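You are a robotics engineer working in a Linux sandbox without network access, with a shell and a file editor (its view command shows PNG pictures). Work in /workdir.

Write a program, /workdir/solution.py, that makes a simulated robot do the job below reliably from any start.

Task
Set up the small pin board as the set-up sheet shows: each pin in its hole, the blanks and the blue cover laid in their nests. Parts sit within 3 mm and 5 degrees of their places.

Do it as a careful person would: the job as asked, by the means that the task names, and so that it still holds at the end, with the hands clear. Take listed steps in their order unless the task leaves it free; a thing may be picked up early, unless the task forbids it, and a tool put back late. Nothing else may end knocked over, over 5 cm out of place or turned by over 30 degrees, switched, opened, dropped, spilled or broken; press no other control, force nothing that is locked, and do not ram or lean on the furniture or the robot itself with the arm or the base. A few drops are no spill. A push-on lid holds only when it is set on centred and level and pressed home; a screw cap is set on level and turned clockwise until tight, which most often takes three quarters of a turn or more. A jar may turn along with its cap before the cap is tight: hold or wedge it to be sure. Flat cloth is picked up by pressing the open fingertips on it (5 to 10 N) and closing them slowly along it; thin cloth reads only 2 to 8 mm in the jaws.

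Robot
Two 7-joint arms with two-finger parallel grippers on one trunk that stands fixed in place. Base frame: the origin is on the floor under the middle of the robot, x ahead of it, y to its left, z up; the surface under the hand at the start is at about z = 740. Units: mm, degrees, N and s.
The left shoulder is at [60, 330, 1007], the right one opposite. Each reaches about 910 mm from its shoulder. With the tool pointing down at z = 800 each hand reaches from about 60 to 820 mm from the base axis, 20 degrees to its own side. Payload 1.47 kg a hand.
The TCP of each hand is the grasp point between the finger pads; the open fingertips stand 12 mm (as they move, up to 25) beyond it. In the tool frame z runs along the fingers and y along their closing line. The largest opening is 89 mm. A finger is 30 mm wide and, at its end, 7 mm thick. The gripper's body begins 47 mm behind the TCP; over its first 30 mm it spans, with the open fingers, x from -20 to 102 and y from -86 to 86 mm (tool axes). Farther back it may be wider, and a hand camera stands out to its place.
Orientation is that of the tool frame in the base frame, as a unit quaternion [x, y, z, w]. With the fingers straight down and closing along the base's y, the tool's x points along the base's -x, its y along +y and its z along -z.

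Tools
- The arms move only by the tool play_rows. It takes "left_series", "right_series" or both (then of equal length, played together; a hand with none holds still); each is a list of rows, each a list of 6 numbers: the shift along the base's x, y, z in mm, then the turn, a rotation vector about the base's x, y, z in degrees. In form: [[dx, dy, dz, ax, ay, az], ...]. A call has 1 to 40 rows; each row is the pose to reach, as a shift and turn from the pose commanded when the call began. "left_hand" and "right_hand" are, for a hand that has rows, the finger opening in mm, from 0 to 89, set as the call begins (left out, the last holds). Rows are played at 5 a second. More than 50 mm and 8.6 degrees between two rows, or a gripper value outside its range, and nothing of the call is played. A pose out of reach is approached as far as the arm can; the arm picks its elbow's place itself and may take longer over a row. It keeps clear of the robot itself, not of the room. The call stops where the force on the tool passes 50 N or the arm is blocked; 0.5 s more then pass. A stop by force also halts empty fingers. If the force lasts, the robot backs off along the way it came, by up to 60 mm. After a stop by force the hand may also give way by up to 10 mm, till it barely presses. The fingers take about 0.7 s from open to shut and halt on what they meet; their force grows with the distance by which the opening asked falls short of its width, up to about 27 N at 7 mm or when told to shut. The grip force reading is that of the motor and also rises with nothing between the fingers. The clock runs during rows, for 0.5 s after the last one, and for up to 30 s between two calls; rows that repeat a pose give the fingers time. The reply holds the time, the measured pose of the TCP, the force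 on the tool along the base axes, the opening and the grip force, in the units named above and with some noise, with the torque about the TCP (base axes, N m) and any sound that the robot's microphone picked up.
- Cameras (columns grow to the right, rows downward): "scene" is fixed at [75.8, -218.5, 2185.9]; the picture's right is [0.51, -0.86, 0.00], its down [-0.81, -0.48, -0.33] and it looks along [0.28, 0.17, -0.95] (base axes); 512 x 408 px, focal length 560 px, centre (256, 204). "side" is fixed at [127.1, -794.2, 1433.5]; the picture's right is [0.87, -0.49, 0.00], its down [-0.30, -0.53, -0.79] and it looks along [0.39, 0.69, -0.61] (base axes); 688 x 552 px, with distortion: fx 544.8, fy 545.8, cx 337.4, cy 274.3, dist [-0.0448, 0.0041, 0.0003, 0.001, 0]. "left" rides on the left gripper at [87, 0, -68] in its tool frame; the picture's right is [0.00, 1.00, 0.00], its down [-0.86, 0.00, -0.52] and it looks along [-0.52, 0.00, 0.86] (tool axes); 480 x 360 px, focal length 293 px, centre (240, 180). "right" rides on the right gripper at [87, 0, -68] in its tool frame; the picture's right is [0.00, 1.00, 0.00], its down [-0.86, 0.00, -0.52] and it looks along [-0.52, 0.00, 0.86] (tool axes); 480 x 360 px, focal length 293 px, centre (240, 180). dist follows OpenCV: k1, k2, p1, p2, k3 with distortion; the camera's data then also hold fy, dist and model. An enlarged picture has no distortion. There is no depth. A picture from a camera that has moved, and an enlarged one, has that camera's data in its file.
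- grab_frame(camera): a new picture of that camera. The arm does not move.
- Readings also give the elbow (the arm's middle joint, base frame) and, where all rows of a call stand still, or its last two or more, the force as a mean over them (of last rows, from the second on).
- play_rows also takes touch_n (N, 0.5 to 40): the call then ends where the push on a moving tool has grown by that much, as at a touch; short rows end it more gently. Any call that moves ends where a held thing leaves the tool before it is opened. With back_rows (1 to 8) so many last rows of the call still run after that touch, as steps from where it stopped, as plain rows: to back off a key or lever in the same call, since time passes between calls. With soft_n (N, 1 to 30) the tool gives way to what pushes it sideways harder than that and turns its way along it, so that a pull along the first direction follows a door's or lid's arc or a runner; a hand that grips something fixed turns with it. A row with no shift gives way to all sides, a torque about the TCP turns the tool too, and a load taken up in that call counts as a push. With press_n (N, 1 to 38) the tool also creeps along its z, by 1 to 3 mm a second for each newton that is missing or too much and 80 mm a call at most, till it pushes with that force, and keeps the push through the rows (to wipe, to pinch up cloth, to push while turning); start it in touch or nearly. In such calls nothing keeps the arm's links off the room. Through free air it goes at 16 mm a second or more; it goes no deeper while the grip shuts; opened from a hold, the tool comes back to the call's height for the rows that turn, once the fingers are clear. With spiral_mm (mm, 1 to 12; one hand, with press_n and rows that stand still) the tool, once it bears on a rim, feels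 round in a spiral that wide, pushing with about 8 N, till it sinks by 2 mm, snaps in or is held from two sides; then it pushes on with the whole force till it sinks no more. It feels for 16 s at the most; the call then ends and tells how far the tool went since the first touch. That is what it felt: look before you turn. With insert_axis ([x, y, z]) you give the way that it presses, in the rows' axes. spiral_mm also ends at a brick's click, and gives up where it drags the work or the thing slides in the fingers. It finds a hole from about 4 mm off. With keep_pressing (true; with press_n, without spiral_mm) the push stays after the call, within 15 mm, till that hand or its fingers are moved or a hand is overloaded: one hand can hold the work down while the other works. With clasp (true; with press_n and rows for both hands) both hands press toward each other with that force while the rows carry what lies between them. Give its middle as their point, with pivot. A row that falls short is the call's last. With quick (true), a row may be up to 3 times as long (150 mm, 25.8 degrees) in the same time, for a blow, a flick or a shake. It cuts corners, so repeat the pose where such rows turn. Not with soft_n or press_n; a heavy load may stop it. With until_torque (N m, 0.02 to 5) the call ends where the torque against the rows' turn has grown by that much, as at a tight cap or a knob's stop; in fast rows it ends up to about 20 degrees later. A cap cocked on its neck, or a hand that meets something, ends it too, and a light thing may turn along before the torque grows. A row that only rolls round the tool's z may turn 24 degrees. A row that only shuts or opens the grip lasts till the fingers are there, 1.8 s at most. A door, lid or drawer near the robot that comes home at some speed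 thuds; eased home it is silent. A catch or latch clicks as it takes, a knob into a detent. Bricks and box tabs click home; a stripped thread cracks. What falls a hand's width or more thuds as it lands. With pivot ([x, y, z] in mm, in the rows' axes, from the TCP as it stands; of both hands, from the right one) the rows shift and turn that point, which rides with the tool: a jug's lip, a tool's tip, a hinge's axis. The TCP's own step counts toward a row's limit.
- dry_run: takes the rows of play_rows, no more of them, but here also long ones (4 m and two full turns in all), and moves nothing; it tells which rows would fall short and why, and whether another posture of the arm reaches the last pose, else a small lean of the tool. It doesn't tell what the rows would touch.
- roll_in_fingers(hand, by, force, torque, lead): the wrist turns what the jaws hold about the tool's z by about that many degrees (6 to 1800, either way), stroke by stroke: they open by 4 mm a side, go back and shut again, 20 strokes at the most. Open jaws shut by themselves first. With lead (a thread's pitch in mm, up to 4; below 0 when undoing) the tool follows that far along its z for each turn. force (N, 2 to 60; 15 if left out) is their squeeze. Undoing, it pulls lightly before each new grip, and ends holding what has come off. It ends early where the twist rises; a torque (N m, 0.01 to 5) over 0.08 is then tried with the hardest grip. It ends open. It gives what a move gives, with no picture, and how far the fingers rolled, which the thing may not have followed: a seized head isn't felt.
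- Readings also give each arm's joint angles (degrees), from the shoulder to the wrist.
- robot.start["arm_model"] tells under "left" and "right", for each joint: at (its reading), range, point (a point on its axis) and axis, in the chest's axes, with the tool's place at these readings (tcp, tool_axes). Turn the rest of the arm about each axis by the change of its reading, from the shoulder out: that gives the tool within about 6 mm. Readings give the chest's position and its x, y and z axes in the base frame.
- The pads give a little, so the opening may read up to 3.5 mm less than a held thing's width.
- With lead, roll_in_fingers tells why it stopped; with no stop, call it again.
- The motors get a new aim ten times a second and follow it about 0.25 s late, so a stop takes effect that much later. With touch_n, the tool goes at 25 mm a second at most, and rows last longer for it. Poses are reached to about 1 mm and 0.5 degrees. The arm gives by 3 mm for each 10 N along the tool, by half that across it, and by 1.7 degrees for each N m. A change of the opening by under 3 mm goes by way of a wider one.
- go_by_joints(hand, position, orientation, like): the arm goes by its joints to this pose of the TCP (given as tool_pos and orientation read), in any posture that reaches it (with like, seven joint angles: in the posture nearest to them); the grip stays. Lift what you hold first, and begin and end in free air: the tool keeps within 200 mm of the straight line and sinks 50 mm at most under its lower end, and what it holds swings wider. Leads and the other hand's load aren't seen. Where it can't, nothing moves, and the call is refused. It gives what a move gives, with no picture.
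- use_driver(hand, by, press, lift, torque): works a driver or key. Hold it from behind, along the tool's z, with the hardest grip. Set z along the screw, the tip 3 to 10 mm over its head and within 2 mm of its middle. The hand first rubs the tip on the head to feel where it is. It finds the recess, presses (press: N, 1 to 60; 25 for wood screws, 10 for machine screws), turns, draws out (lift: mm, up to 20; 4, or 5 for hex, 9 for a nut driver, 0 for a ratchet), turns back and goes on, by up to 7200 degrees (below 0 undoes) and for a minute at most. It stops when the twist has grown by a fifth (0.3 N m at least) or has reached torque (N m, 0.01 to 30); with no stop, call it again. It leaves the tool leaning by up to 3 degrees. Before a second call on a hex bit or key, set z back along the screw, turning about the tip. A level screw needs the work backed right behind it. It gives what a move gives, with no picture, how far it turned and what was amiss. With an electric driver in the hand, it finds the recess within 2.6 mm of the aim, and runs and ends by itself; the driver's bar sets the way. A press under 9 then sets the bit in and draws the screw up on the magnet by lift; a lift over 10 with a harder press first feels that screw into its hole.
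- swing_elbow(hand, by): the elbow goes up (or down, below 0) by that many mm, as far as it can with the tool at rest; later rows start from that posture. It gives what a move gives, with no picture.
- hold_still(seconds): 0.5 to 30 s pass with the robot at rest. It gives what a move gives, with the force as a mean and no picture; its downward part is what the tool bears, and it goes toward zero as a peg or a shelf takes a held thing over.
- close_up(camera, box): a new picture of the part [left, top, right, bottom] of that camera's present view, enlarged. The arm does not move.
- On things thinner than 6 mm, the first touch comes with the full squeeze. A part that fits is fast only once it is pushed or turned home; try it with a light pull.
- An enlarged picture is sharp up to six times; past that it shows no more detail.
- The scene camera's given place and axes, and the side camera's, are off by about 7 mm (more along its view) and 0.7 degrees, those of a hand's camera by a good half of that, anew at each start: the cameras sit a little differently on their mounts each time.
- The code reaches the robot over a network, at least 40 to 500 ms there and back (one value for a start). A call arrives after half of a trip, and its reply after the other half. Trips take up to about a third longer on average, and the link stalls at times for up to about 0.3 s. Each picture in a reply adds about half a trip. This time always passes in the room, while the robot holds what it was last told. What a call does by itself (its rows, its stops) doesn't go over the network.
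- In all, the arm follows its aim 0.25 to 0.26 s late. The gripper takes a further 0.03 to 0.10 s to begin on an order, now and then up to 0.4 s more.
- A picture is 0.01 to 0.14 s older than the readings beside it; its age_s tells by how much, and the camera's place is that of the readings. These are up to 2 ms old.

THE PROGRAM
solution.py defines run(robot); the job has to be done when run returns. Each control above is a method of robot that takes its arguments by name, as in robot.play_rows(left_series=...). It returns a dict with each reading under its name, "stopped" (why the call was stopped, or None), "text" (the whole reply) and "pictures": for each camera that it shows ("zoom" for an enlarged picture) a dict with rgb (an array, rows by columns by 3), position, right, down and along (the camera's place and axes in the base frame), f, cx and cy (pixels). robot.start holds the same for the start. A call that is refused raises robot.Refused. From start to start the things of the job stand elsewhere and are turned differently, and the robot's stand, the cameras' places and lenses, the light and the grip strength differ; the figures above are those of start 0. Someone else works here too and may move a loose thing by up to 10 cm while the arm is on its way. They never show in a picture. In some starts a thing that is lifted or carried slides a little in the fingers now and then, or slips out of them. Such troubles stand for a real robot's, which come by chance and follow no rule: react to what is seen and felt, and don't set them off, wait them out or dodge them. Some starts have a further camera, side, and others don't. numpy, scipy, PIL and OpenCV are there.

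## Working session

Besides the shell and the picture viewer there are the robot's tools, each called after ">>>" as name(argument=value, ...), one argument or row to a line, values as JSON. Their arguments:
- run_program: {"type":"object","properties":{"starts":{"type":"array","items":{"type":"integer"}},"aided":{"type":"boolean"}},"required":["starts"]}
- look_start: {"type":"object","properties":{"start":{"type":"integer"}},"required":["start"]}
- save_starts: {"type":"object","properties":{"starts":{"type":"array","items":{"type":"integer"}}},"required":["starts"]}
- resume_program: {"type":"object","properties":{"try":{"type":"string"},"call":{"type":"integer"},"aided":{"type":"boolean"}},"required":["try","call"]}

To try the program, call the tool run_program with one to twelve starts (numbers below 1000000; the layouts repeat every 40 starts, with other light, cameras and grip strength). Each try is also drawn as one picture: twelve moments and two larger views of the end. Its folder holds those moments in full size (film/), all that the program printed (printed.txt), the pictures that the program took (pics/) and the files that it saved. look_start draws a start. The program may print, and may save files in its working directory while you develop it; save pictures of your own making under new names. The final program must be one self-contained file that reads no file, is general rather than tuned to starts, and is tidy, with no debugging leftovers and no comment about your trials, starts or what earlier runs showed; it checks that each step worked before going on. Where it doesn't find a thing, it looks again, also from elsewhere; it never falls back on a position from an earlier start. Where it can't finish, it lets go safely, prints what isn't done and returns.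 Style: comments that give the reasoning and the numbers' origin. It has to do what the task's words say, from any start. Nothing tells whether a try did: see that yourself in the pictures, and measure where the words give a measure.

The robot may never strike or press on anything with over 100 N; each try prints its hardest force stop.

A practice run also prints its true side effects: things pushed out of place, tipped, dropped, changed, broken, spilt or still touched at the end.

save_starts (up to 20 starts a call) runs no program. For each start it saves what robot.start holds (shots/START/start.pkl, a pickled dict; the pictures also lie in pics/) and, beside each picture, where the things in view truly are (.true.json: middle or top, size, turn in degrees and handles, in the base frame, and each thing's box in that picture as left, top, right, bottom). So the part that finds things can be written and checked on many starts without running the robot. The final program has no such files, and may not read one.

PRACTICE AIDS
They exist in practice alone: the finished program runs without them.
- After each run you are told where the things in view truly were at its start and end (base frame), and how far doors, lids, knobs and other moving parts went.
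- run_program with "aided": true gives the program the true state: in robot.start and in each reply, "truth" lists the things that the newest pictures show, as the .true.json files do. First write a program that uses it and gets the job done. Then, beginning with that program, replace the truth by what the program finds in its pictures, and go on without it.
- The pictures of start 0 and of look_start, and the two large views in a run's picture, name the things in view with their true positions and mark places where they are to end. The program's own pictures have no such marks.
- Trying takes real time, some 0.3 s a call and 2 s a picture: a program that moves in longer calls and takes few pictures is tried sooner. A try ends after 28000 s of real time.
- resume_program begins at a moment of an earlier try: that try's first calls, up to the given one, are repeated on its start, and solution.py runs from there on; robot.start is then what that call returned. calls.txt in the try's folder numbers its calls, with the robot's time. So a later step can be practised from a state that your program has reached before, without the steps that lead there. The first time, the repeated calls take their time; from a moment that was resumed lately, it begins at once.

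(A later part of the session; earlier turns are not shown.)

View /workdir/tmp/a.png

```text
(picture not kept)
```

```bash
cd /workdir && cat build.sh && ls -la src tmp && wc -l src/*
```

```text
#!/bin/bash
cd /workdir; cat src/*.py "$@" > solution.py; python3 -m py_compile solution.py
src:
total 56
drwxr-xr-x 2 agent agent 4096 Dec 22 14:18 .
drwxr-xr-x 9 agent agent 4096 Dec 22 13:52 ..
-rw-r--r-- 1 agent agent 4776 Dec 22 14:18 10_base.py
-rw-r--r-- 1 agent agent 3564 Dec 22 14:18 20_view.py
-rw-r--r-- 1 agent agent 4116 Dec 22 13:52 30_board.py
-rw-r--r-- 1 agent agent 4988 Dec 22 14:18 40_shapes.py
-rw-r--r-- 1 agent agent 8244 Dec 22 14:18 50_find.py
-rw-r--r-- 1 agent agent 4266 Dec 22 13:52 60_arm.py

tmp:
total 17728
drwxr-xr-x 2 agent agent    4096 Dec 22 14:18 .
drwxr-xr-x 9 agent agent    4096 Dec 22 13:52 ..
-rw-r--r-- 1 agent agent 1800488 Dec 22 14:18 a.png
-rw-r--r-- 1 agent agent 1923431 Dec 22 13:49 b.png
-rw-r--r-- 1 agent agent    2757 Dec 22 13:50 cal.py
-rw-r--r-- 1 agent agent    2551 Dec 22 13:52 exp2.py
-rw-r--r-- 1 agent agent    2367 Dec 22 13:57 exp3.py
-rw-r--r-- 1 agent agent    5374 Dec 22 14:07 exp4.py
-rw-r--r-- 1 agent agent    1985 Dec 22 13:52 exp_survey.py
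-rw-r--r-- 1 agent agent    1753 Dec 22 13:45 lib0.py
-rw-r--r-- 1 agent agent     622 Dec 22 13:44 mont.py
-rw-r--r-- 1 agent agent    1516 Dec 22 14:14 off.py
-rw-r--r-- 1 agent agent     115 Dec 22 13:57 pk2png.py
-rw-r--r-- 1 agent agent 4279441 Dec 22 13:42 scenes0.png
-rw-r--r-- 1 agent agent 4248979 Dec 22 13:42 scenes12.png
-rw-r--r-- 1 agent agent 4358503 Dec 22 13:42 scenes24.png
-rw-r--r-- 1 agent agent 1472274 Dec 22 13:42 scenes36.png
-rw-r--r-- 1 agent agent     870 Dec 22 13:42 sheet.py
-rw-r--r-- 1 agent agent    1567 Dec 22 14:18 t1.py
  144 src/10_base.py
   88 src/20_view.py
   81 src/30_board.py
   98 src/40_shapes.py
  152 src/50_find.py
   92 src/60_arm.py
  655 total
```

```bash
cd /workdir && cat src/10_base.py src/20_view.py src/30_board.py
```

```text
"""Set up the small pin board as its set-up sheet shows.

The board's grid of holes serves as the ruler: it calibrates both hand cameras.
Every part is then found by matching its known outline to the edges in several
pictures, is looked at again just before it is gripped, is measured in the
fingers before it is set down, and is checked where it lies.

Units are mm, degrees and N, in the robot's base frame unless said otherwise.
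"""
from dataclasses import dataclass, field, replace
from functools import cached_property
from itertools import product

import cv2
import numpy as np
from scipy.ndimage import maximum_filter
from scipy.optimize import least_squares
from scipy.spatial.transform import Rotation

# ---------------------------------------------------------------------------
# The job
# ---------------------------------------------------------------------------

# Heights and sizes of the bench and its parts, measured on them.
TABLE_Z, BOARD_Z, RACK_Z = 740.0, 760.0, 760.0   # racks: pin block, blank rail and stand
PITCH, COLUMNS, ROWS = 32.0, "ABCDEFGHIJK", 7
BOARD_SIZE = (384.0, 256.0)                      # with the lettered frame
PIN_LENGTH, PIN_RADIUS = 62.6, 8.0
SPIGOT_LENGTH, SPIGOT_RADIUS = 13.3, 5.0         # the narrow end, which goes in the hole

UP = np.array([0.0, 0.0, 1.0])


class Failed(Exception):
    """A step did not work out; the message says why."""


# ---------------------------------------------------------------------------
# Geometry
# ---------------------------------------------------------------------------

def unit(v):
    return v / np.maximum(np.linalg.norm(v, axis=-1, keepdims=True), 1e-9)


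def wrap(angle, period=360.0):
    return (angle + period / 2) % period - period / 2


def bearing(v):
    return float(np.degrees(np.arctan2(v[1], v[0])))


def heading(angle):
    return np.array([np.cos(np.radians(angle)), np.sin(np.radians(angle)), 0.0])


def turn(rotvec):
    return Rotation.from_rotvec(rotvec, degrees=True).as_matrix()


def turn_of(matrix):
    return Rotation.from_matrix(matrix).as_rotvec(degrees=True)


def swing(a, b):
    """Rotation vector of the shortest turn from direction a to direction b."""
    normal = np.cross(a, b)
    return unit(normal) * np.degrees(np.arctan2(np.linalg.norm(normal), a @ b))


@dataclass(frozen=True, eq=False)
class Pose:
    """A frame: its origin p and its axes, the columns of R."""
    p: np.ndarray
    R: np.ndarray

    @staticmethod
    def flat(x, y, z, yaw=0.0):
        return Pose(np.array([x, y, z], float), turn(UP * yaw))

    def __matmul__(self, other):
        return Pose(self.out(other.p), self.R @ other.R)

    def inverse(self):
        return Pose(-self.p @ self.R, self.R.T)

    def out(self, points):
        return np.asarray(points, float) @ self.R.T + self.p

    def into(self, points):
        return (np.asarray(points, float) - self.p) @ self.R

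    def shifted(self, by):
        return Pose(self.p + by, self.R)

    @property
    def axis(self):
        return self.R[:, 2]

    @property
    def yaw(self):
        return bearing(self.R[:, 0])

    @property
    def tilt(self):
        return float(np.linalg.norm(swing(self.axis, UP)))


def pointing_down(yaw, lean=0.0):
    """Tool axes with the camera on the side 'yaw' and the fingers leaning to that side."""
    return turn(UP * yaw) @ np.diag([1.0, -1.0, -1.0]) @ turn([0.0, lean, 0.0])


def hole_on_board(name):
    """A hole such as 'B7' in the board's frame: x from A to K, y from 1 to 7, 0 in the middle."""
    return PITCH * np.array([COLUMNS.index(name[0]) - len(COLUMNS) // 2,
                             int(name[1]) - 1 - ROWS // 2, 0.0])


HOLES = {f"{c}{r}": hole_on_board(f"{c}{r}") for c in COLUMNS for r in range(1, ROWS + 1)}


def tip_reach(opening):
    """How far the fingertips stand beyond the TCP; they move on an arc (measured by touch)."""
    return float(np.interp(opening, [0, 16, 30, 40, 48, 56, 70, 80, 89],
                           [24.8, 25.3, 24.9, 24.1, 23.1, 21.8, 18.6, 15.5, 12.0]))


def finger_boxes(opening):
    """Both fingers as boxes (low corner, high corner) in the tool frame, from their outline."""
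    y, z = opening / 2, tip_reach(opening)
    one = np.array([[(-15.3, y, z - 40), (15.3, y + 7, z)],               # pad
                    [(-9, y, z - 43), (9, y + 14, z - 7)],                # its backing
                    [(-14, y + 3, z - 70), (14, y + 24, z - 40)],         # knuckle
                    [(-14, y + 24, z - 75), (14, y + 38, z - 50)],        # links, which flare out
                    [(-10, y + 38, z - 90), (10, y + 52, z - 58)]])
    return np.concatenate([one, np.sort(one * [1, -1, 1], axis=1)])


def corners(box):
    return np.array(list(product(*np.transpose(box))))


# ---------------------------------------------------------------------------
# Pictures
# ---------------------------------------------------------------------------

MATERIALS = ("steel", "blue", "black", "paper")
FAINT_EDGE = 4.0        # grey levels per pixel; about the grain of the cameras


class View:
    """A hand camera's picture, placed by the tool's pose and the arm's camera mount."""

    def __init__(self, picture, arm):
        self.rgb, self.f = picture["rgb"], picture["f"]
        # The camera data count from a pixel's corner, arrays from its middle.
        self.centre = np.array([picture["cx"], picture["cy"]]) - 0.5
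        self.arm, self.tool, self.opening = arm, arm.pose, arm.opening

    @property
    def camera(self):
        return self.tool @ self.arm.mount

    def project(self, points):
        q = self.camera.into(points)
        return self.f * q[..., :2] / np.maximum(q[..., 2:], 1.0) + self.centre

    def on_level(self, pixels, z):
        camera = self.camera
        rays = np.c_[(pixels - self.centre) / self.f, np.ones(len(pixels))] @ camera.R.T
        return camera.p + rays * (z - camera.p[2]) / np.minimum(rays[:, 2:], -1e-3)

    def pixels_per_mm(self, point):
        return self.f / max(self.camera.into(point)[2], 1.0)

    @cached_property
    def colours(self):
        return contrast_colours(self.rgb)

    @cached_property
    def materials(self):
        return material_map(self.rgb)

    def shows(self, points):
        return sample(self.clear, self.project(points)) > 0.99

    @cached_property
    def clear(self):
        """1 where the picture shows the room, 0 where the fingers hide it."""
        mask = np.ones(self.rgb.shape[:2], np.float32)
        for low, high in finger_boxes(self.opening):
            box = corners([low - 0.5, high + 0.5])
            hull = cv2.convexHull(self.project(self.tool.out(box)).round().astype(np.int32))
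            cv2.fillConvexPoly(mask, hull, 0.0)
        return mask


def sample(image, pixels):
    """Interpolated image values at an array of pixel positions; 0 outside the picture."""
    flat = np.clip(pixels, -9, 9999).astype(np.float32).reshape(-1, 2)
    # remap takes two-dimensional maps with sides under 32768.
    padded = np.pad(flat, ((0, -len(flat) % 256), (0, 0))).reshape(-1, 256, 2)
    values = cv2.remap(image, padded, None, cv2.INTER_LINEAR)
    return values.reshape(-1, *image.shape[2:])[:len(flat)].reshape(pixels.shape[:-1] + image.shape[2:])


def contrast_colours(rgb):
    """Brightness and two colour differences. Grey steel can be as bright as the green mat,
    so colour has to count toward an edge."""
    mix = np.float32([[0.33, 0.34, 0.33], [-1.2, 1.2, 0.0], [0.0, -0.7, 0.7]])
    return cv2.GaussianBlur(cv2.transform(rgb.astype(np.float32), mix), None, 0.7)


def ramp(value, zero, one):
    return np.clip((value - zero) / (one - zero), 0, 1)


def material_map(rgb):
    """For each pixel, from 0 to 1, how well it passes for each of MATERIALS.

    Only colour ratios and loose limits on brightness are used, as exposure and cast vary.
    """
    r, g, b = cv2.split(cv2.GaussianBlur(rgb.astype(np.float32), None, 0.8) + 8)
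    green, blue, light = np.log(g * g / (r * b)) / 2, np.log(b / r), (r + g + b) / 3
    neutral = ramp(green, 0.14, 0.06) * ramp(blue, 0.35, 0.2)    # the mat's green is about 0.2
    glare = ramp(light, 200, 240)
    return cv2.merge([neutral * ramp(light, 45, 80), np.maximum(ramp(blue, 0.15, 0.35), glare / 2),
                      neutral, neutral * ramp(light, 120, 165)])


# ---------------------------------------------------------------------------
# The board, and the hand cameras' calibration on it
# ---------------------------------------------------------------------------

BORE_Z = BOARD_Z - 0.8      # a hole turns black below its chamfer


def hole_spots(view):
    """Pixel positions of the black spots that have the size of a hole (10 mm) at board height."""
    fine = 3
    grey = cv2.cvtColor(view.rgb, cv2.COLOR_RGB2GRAY)
    # Sheen changes the plate from dark to white, so black is judged against the surroundings.
    around = cv2.resize(cv2.medianBlur(grey, 35), None, fx=fine, fy=fine)
    grey = cv2.resize(grey, None, fx=fine, fy=fine, interpolation=cv2.INTER_CUBIC)
    _, _, stats, middles = cv2.connectedComponentsWithStats((grey < 0.4 * around).astype(np.uint8))
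    pixels = (middles + 0.5) / fine - 0.5
    camera = view.camera
    height = camera.p[2] - BORE_Z
    seen = camera.into(view.on_level(pixels, BORE_Z))
    area = stats[:, cv2.CC_STAT_AREA] * (seen[:, 2] / view.f / fine) ** 2 * seen[:, 2] / height
    steep = np.linalg.norm(seen, axis=1) < 1.45 * height     # within 46 degrees of straight down
    return pixels[(area > 35) & (area < 130) & steep & (sample(view.clear, pixels) > 0.99)]


def find_board(view):
    """The board's pose from one picture of all of it, or None. Row 1 faces the robot."""
    spots = view.on_level(hole_spots(view), BORE_Z)[:, :2]
    if len(spots) < len(HOLES) / 2:
        return None

    def phases(lattice):
        yaw, pitch = lattice
        return np.exp(2j * np.pi * spots @ turn(UP * yaw)[:2, :2] / pitch).sum(axis=0)

    # Before its calibration the camera may misjudge the scale by a few per cent.
    yaw, pitch = max(product(np.arange(-135, -45, 0.5), PITCH * np.arange(0.93, 1.07, 0.005)),
                     key=lambda lattice: np.abs(phases(lattice)).sum())
    axes, offset = turn(UP * yaw)[:2, :2], np.angle(phases((yaw, pitch))) / (2 * np.pi)
    steps = spots @ axes / pitch - offset
    nodes = np.unique(steps.round()[np.abs(steps - steps.round()).max(axis=1) < 0.12], axis=0)
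    inside = (np.abs(nodes[:, None] - nodes) <= [len(COLUMNS) // 2, ROWS // 2]).all(axis=2).sum(axis=1)
    # The window of 11 by 7 holes must fit clearly better than one shifted by a row or column.
    if len(nodes) < len(HOLES) / 2 or np.sort(inside)[-1] < np.sort(inside)[-2] + 3:
        return None
    return Pose.flat(*axes @ (nodes[inside.argmax()] + offset) * pitch, BOARD_Z, yaw)


def calibrate(views, board):
    """Fit the board's pose and the camera mounts to the holes seen; returns the board.

    The mounts are given to some 4 mm only, while a pin needs about 1 mm. Pictures with the hand
    turned different ways tell a mount's error from the board's place.
    """
    arms = list(dict.fromkeys(view.arm for view in views))
    bores = np.array(list(HOLES.values())) + UP * (BORE_Z - BOARD_Z)
    spots = [hole_spots(view) for view in views]

    def apply(x):
        for arm, error in zip(arms, x[3:].reshape(-1, 6)):
            arm.mount = arm.given_mount @ Pose(error[:3], turn(error[3:]))
        return Pose.flat(x[0], x[1], BOARD_Z, x[2])

    def misfit(x, pairs):
        places = apply(x).out(bores)
        return np.concatenate([(view.project(places[index]) - pixels).ravel()
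                               for view, index, pixels in pairs] + [0.05 * x[3:]])

    x = np.r_[board.p[:2], board.yaw, np.zeros(6 * len(arms))]
    for gate in (13.0, 5.0, 2.0):       # mm between a spot and its hole; half a pitch is 16
        places, pairs = apply(x).out(bores), []
        for view, pixels in zip(views, spots):
            gaps = np.linalg.norm(view.on_level(pixels, BORE_Z)[:, None] - places, axis=2)
            near = gaps.min(axis=1) < gate
            pairs.append((view, gaps.argmin(axis=1)[near], pixels[near]))
        fit = least_squares(misfit, x, args=(pairs,), loss="soft_l1", f_scale=0.4)
        x = fit.x
    if len(fit.fun) < 4 * len(HOLES) or np.median(np.abs(fit.fun)) > 0.6:
        raise Failed("the holes seen do not fit the board")
    return apply(x)
```

```bash
cd /workdir && cat src/40_shapes.py src/50_find.py src/60_arm.py
```

```text
# ---------------------------------------------------------------------------
# Shapes of the things, from measuring them
# ---------------------------------------------------------------------------

def trace(line, step):
    """Evenly spread points on a chain of straight pieces, and its direction at each."""
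    line = np.asarray(line, float)
    run = np.r_[0, np.cumsum(np.linalg.norm(np.diff(line, axis=0), axis=1))]
    at = np.linspace(0, run[-1], max(int(run[-1] / step), 8) + 1)
    ends = np.column_stack([np.interp(at, run, column) for column in line.T])
    return (ends[1:] + ends[:-1]) / 2, unit(np.diff(ends, axis=0))


def joined(traces):
    return tuple(np.concatenate(each) for each in zip(*traces))


def rounded(length, width, radius, x=0.0, y=0.0):
    """A closed rectangle with round corners; slots and circles are its limiting cases."""
    ring = [[x, y, 0] + np.sign(heading(quarter + 45)) * [length / 2 - radius, width / 2 - radius, 0]
            + radius * heading(quarter + angle)
            for quarter in range(0, 360, 90) for angle in range(0, 91, 10)]
    return np.array(ring + ring[:1])


def lattice(length, width, step, z=0.0):
    xs, ys = (np.linspace(-side / 2, side / 2, int(side / step) + 2) for side in (length, width))
    return np.array(list(product(xs, ys, [z])))


class Plate:
    """A flat thing. Its frame is in the middle of its top face, with x along its length."""

    def __init__(self, name, size, material, cutouts=(), rim=None, symmetry=180):
        self.name, self.material, self.symmetry = name, MATERIALS.index(material), symmetry
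        self.length, self.width, self.height = size
        rim = rounded(self.length, self.width, 3) if rim is None else rim
        self.outline = joined(trace(line, 2.5) for line in (rim, *cutouts))
        self.skin = lattice(self.length - 12, self.width - 12, 12)
        self.radius = np.hypot(self.length, self.width) / 2

    def edges(self, eye):
        return self.outline


class Pin:
    """A nest pin. Its frame is in its middle, with z from the spigot to the head."""

    name, material, symmetry = "pin", MATERIALS.index("steel"), 360
    width, radius = 2 * PIN_RADIUS, PIN_LENGTH / 2
    top, shoulder, tip = PIN_LENGTH / 2, SPIGOT_LENGTH - PIN_LENGTH / 2, -PIN_LENGTH / 2
    # Profiles as (radius, z) from the bottom up.
    spigot = [(0, tip), (SPIGOT_RADIUS - 1, tip), (SPIGOT_RADIUS, tip + 1), (SPIGOT_RADIUS, shoulder)]
    body = [(0, shoulder), (PIN_RADIUS, shoulder), (PIN_RADIUS, top - 6), (7.2, top - 2.4), (5.0, top), (0, top)]
    skin = np.outer(np.linspace(shoulder + 4, top - 4, 9), UP)

    def edges(self, eye):
        """The outline as seen from eye: where the turned surface faces away from it."""
        def outline(profile):
            """The faces of the profile turn away at some angle round the axis; arcs link these."""
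            line = []
            for (r0, z0), (r1, z1) in zip(profile, profile[1:]):
                cosine = (r0 + (r1 - r0) / max(z1 - z0, 1e-6) * (eye[2] - z0)) / (np.hypot(*eye[:2]) + 1e-6)
                angle = np.arccos(np.clip(cosine, -1, 1))
                line += [(r0, a, z0) for a in np.linspace(line[-1][1] if line else angle, angle, 7) if r0]
                line += [(r1, angle, z1)] if r1 else []
            r, a, z = np.transpose(line)
            toward = np.arctan2(eye[1], eye[0])
            return joined(trace(np.c_[r * np.cos(toward + side * a), r * np.sin(toward + side * a), z], 1.8)
                          for side in (1, -1))

        points, directions = joined([outline(self.spigot), outline(self.body)])
        # Pieces in the plane through eye and axis only link arcs; the body may hide the spigot.
        across = unit(np.cross(UP, eye))
        shown = (np.abs(points @ across) > 1.0) | (np.abs(directions @ across) > 0.9)
        if eye[2] > self.shoulder + 1:
            rays = eye - points
            passing = points + rays * (self.shoulder - points[:, 2:]) / np.maximum(rays[:, 2:], 1.0)
            shown &= (points[:, 2] > self.shoulder - 0.01) | (np.hypot(*passing.T[:2]) > PIN_RADIUS)
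        return points[shown], directions[shown]


PIN = Pin()
STRIP = Plate("strip blank", (120, 48, 2), "steel",
              [rounded(5.8, 5.8, 2.9, x, y) for x in (-50, 50) for y in (-14, 14)])
NOTCHED = Plate("notched blank", (104, 48, 2), "steel", [rounded(48, 6, 3, -9)], symmetry=360,
                rim=np.r_[rounded(104, 48, 3)[:30], [[32, -24, 0], [52, -4, 0], [52, 21, 0]]])
PIERCED = Plate("pierced blank", (128, 48, 2), "steel",
                [rounded(17.6, 17.6, 8.8, x) for x in (-48, 48)] + [rounded(44, 4, 2, 0, y) for y in (-10, 10)])
COVER = Plate("blue cover", (110, 48, 18), "blue", [rounded(4, 24, 0.5, x) for x in (-9, 0, 9)])
BLOCK = Plate("pin block", (186, 140, 20), "black",
              [rounded(11, 11, 5.5, x, y) for x in (-69, -23, 23, 69) for y in (-46, 0, 46)])


def upright_pin(x, y, foot_z):
    return Pose.flat(x, y, foot_z - PIN.tip)


# ---------------------------------------------------------------------------
# Finding things: a coarse search in plan view, then a fit of the outline
# ---------------------------------------------------------------------------

# How far a fit may stray from its first guess: mm along x, y, z, then degrees about them.
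FREE = (10, 10, 10, 20, 20, 20)
LEVEL = (10, 10, 0, 0, 0, 20)


def seen_edges(view, shape, pose, floor):
    """The outline points that a view shows, with the directions along and across the edge."""
    eye = view.camera.p
    points, along = shape.edges(pose.into(eye))
    points, along = pose.out(points), along @ pose.R.T
    rays = unit(points - eye)
    across = np.cross(along, rays)
    share = np.linalg.norm(across, axis=1)       # a foreshortened piece counts for less
    keep = view.shows(points) & (points[:, 2] > floor)
    return points[keep], unit(np.cross(rays, across))[keep], unit(across)[keep], share[keep]


def fit(views, shape, pose, play=FREE, axes=np.eye(3), spans=(4, 3, 2, 1.5, 1), floor=-np.inf):
    """Move a shape's pose until its outline lies on the edges in the views.

    play is counted along and about the given axes. spans are the distances to look for an edge
    in each round. Parts of the shape below floor are hidden.
    """
    freedom = np.kron(np.eye(2), axes) * np.r_[play[:3], np.radians(play[3:])]
    used = np.zeros(6)
    for span in spans:
        rows, gaps, weights = [], [], []
        for view in views:
            points, along, across, share = seen_edges(view, shape, pose, floor)
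            if len(points) < 8:
                continue
            pixel = 1 / view.pixels_per_mm(pose.p)
            steps = np.linspace(-1, 1, 25) * max(span, 1.8 * pixel)
            comb = (points[:, None, None] + steps[:, None, None] * across[:, None, None]
                    + np.array([-0.5, 0.5])[:, None] * along[:, None, None])
            profile = sample(view.colours, view.project(comb)).mean(axis=2)
            slope = np.linalg.norm(np.gradient(profile, steps / pixel, axis=1), axis=2)
            slope *= view.shows(comb[:, :, 0])
            # Take the crest that is strongest, with a preference for near ones.
            before, here, after = slope[:, :-2], slope[:, 1:-1], slope[:, 2:]
            merit = (np.sqrt(here) * (here >= before) * (here >= after) * (before * after > 0)
                     * np.exp(-(steps[1:-1] / steps[-1]) ** 2))
            best = np.arange(len(points)), merit.argmax(axis=1)
            nudge = (after - before)[best] / np.maximum(2 * (2 * here - before - after)[best], 1e-6)
            gaps.append(steps[1:-1][best[1]] + np.clip(nudge, -1, 1) * (steps[1] - steps[0]))
            strength = merit[best] ** 4 / (merit[best] ** 4 + FAINT_EDGE ** 2)
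            weights.append(share * strength / (0.3 + pixel) ** 2)
            rows.append(np.c_[across, np.cross(points - pose.p, across)] @ freedom)
        if not rows:
            break
        rows, gaps, weights = (np.concatenate(each) for each in (rows, gaps, weights))
        step = np.zeros(6)
        for outlier in span * np.array([1.0, 0.5, 0.3, 0.25]):
            trusted = rows.T * weights / (1 + ((gaps - rows @ step) / outlier) ** 2) ** 2
            step = np.linalg.solve(trusted @ rows + np.eye(6), trusted @ gaps - used)
        used += step
        change = freedom @ step
        pose = Pose(pose.p + change[:3], turn(np.degrees(change[3:])) @ pose.R)
    return pose


def likeness(views, shape, pose, floor=-np.inf):
    """From 0 to 1: how much of the outline lies on edges, round a surface of the right colour."""
    total = weight = 0.0
    for view in views:
        points, along, across, share = seen_edges(view, shape, pose, floor)
        skin = pose.out(shape.skin)
        skin = skin[view.shows(skin)]
        if len(points) < 8 or len(skin) < 3:
            continue
        pixel = max(1 / view.pixels_per_mm(pose.p), 0.4)

        def contrast(direction, at):
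            one, other = (sample(view.colours, view.project(at + s * pixel * direction)) for s in (1, -1))
            return np.sum((one - other) ** 2, axis=1) / 4

        on, beside = contrast(across, points), contrast(along, points)
        # Shading runs along a pin too: the edge must also stand out from one of its sides.
        beside += np.minimum(*(contrast(across, points + s * pixel * across) for s in (2.5, -2.5)))
        edge = np.average(on / (on + 2 * beside + FAINT_EDGE ** 2), weights=share)
        colour = sample(view.materials, view.project(skin))[:, shape.material].mean()
        total += share.sum() * edge * colour
        weight += share.sum()
    return total / weight if weight else 0.0


class PlanView:
    """The views laid over each other on one level. Only what is at that height lines up."""

    CELL = 1.5      # mm; about a pixel of the pictures taken from high up

    def __init__(self, views, region, z):
        self.low, self.z = np.array(region[0], float), z
        size = tuple(((region[1] - self.low) / self.CELL).astype(int))
        to_base = np.array([[self.CELL, 0, self.low[0]], [0, self.CELL, self.low[1]], [0, 0, z]])
        layers, count = np.zeros((*size[::-1], 2 + len(MATERIALS)), np.float32), np.zeros(size[::-1], np.float32)
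        xs, ys = (self.low[i] + self.CELL * np.arange(size[i]) for i in (0, 1))
        for view in views:
            camera = view.camera
            lens = np.array([[view.f, 0, view.centre[0]], [0, view.f, view.centre[1]], [0, 0, 1]])
            mapping = lens @ camera.R.T @ (to_base - np.outer(camera.p, UP))

            def lay(image):
                return cv2.warpPerspective(image, mapping, size, flags=cv2.INTER_LINEAR | cv2.WARP_INVERSE_MAP)

            steep = np.hypot(xs - camera.p[0], ys[:, None] - camera.p[1]) < 1.2 * (camera.p[2] - z)
            shown = (cv2.erode(lay(view.clear), np.ones((5, 5))) > 0.99) & steep
            if not shown.any():
                continue
            sharpness = self.CELL * view.f / (camera.p[2] - z)
            colours = lay(cv2.GaussianBlur(view.colours, None, 0.4 * sharpness))
            dx, dy = (cv2.Sobel(colours, -1, *order, scale=1 / 8)[shown] for order in ((1, 0), (0, 1)))
            xx, yy, xy = (dx * dx).sum(axis=1), (dy * dy).sum(axis=1), (dx * dy).sum(axis=1)
            # With its angle doubled, an edge reads the same whichever side is the brighter.
            edges = np.c_[xx - yy, 2 * xy] / (xx + yy + FAINT_EDGE ** 2)[:, None]
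            layers[shown] += np.c_[edges, lay(view.materials)[shown]]
            count += shown
        self.layers = cv2.split(layers / (count[..., None] + 0.2))

    def spread(self, layer, points, values):
        """For each cell, the mean of a layer times values over the points laid round that cell."""
        cells = (points[:, :2] / self.CELL).round().astype(int)
        half = np.abs(cells).max(axis=0)
        kernel = np.zeros(2 * half[::-1] + 1, np.float32)
        np.add.at(kernel, tuple((cells + half).T[::-1]), values / len(points))
        return cv2.filter2D(self.layers[layer], -1, kernel, borderType=cv2.BORDER_CONSTANT)

    def match(self, outline, skin, material, yaws, count, bare=None):
        """The best places for a flat pattern, best first, as (score, pose).

        skin are points that show the material, bare points that must not.
        """
        best, best_yaw = np.zeros_like(self.layers[0]), np.zeros_like(self.layers[0])
        for yaw in yaws:
            axes = turn(UP * yaw).T
            points, (x, y, _) = outline[0] @ axes, (outline[1] @ axes).T
            score = self.spread(0, points, y * y - x * x) + self.spread(1, points, -2 * x * y)
            score *= self.spread(2 + material, skin @ axes, 1.0) ** 2
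            if bare is not None:
                score *= 1 - self.spread(2 + material, bare @ axes, 1.0)
            best_yaw[score > best] = yaw
            best = np.maximum(best, score)
        peaks = np.argwhere((best == maximum_filter(best, 9)) & (best > 0.08))
        peaks = sorted(map(tuple, peaks), key=lambda cell: -best[cell])[:count]
        return [(float(best[cell]), Pose.flat(*self.low + self.CELL * np.array(cell[::-1]), self.z, best_yaw[cell]))
                for cell in peaks]


# ---------------------------------------------------------------------------
# Arms
# ---------------------------------------------------------------------------

class Arm:
    """One arm: its readings, its camera and its moves, all in absolute poses."""

    ROW_MM, ROW_DEGREES, MAX_ROWS = 40.0, 7.5, 36       # under play_rows' 50 mm, 8.6 degrees, 40

    def __init__(self, robot, name, readings):
        self.robot, self.name, self.readings = robot, name, readings
        self.side = 1 if name == "left" else -1
        self.shoulder = np.add(readings["chest position"], readings["arm_model"][name]["point"][0])
        picture = readings["pictures"][name]
        axes = np.column_stack([picture["right"], picture["down"], picture["along"]])
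        self.given_mount = self.pose.inverse() @ Pose(picture["position"], turn(turn_of(axes)))
        self.mount = self.given_mount

    def reading(self, key):
        return self.readings[f"{self.name}_{key}"]

    @property
    def pose(self):
        return Pose(np.array(self.reading("tool_pos"), float),
                    Rotation.from_quat(self.reading("orientation")).as_matrix())

    @property
    def opening(self):
        return self.reading("opening")

    def look(self, points=None):
        """A picture; with points, one enlarged to take just them in."""
        if points is None:
            return View(self.robot.grab_frame(camera=self.name)["pictures"][self.name], self)
        whole = View(self.robot.start["pictures"][self.name], self)
        size = np.array(whole.rgb.shape[1::-1])
        pixels = np.clip(whole.project(points), 0, size)
        half = size / 2 * np.clip((np.ptp(pixels, axis=0) / size).max(), 1 / 4, 1)
        middle = np.clip((pixels.min(axis=0) + pixels.max(axis=0)) / 2, half, size - half)
        box = np.r_[middle - half, middle + half].round().astype(int).tolist()
        return View(self.robot.close_up(camera=self.name, box=box)["pictures"]["zoom"], self)

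    def wrist_angles(self, pose):
        """A pose's lean (a rotation vector) and its yaw, counted the way the last joint can go.

        That joint is in mid-range with the camera facing away from the shoulder, and ends 175
        degrees to either side.
        """
        lean = swing(-UP, pose.axis)
        outward = bearing(pose.p - self.shoulder)
        return lean, outward + wrap(bearing(turn(-lean) @ pose.R[:, 0]) - outward)

    def path(self, start, goals, pace=1.0):
        """Poses one row apart on straight lines through the goals."""
        poses = []
        for a, b in zip([start] + goals, goals):
            (lean_a, yaw_a), (lean_b, yaw_b) = self.wrist_angles(a), self.wrist_angles(b)

            def between(t):
                return Pose(a.p + t * (b.p - a.p), turn(lean_a + t * (lean_b - lean_a))
                            @ pointing_down(yaw_a + t * (yaw_b - yaw_a)))

            rate = max(np.linalg.norm(turn_of(between(t + 0.1).R @ between(t).R.T)) / 0.1
                       for t in (0.0, 0.45, 0.9))
            rows = max(np.linalg.norm(b.p - a.p) / self.ROW_MM, rate / self.ROW_DEGREES) / pace
            poses += [between(t) for t in np.linspace(0, 1, int(rows) + 2)[1:]]
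        return poses

    def series(self, poses):
        # Rows count from the measured pose, so each call also takes out the last one's error.
        now = self.pose
        return {f"{self.name}_series":
                [np.r_[pose.p - now.p, turn_of(pose.R @ now.R.T)].tolist() for pose in poses]}

    def play(self, poses, opening=None, **options):
        """One play_rows call; returns why it was stopped, or None."""
        if opening is not None:
            options[f"{self.name}_hand"] = float(opening)
        reply = self.robot.play_rows(**self.series(poses), **options)
        self.readings.update(reply)
        return reply["stopped"]

    def move(self, *goals, pace=1.0, opening=None):
        """Go through free air; a stop on the way is a failure."""
        poses = self.path(self.pose, list(goals), pace) + [goals[-1]]
        for first in range(0, len(poses), self.MAX_ROWS):
            stopped = self.play(poses[first:first + self.MAX_ROWS], opening)
            if stopped:
                raise Failed(stopped)
            opening = None
```

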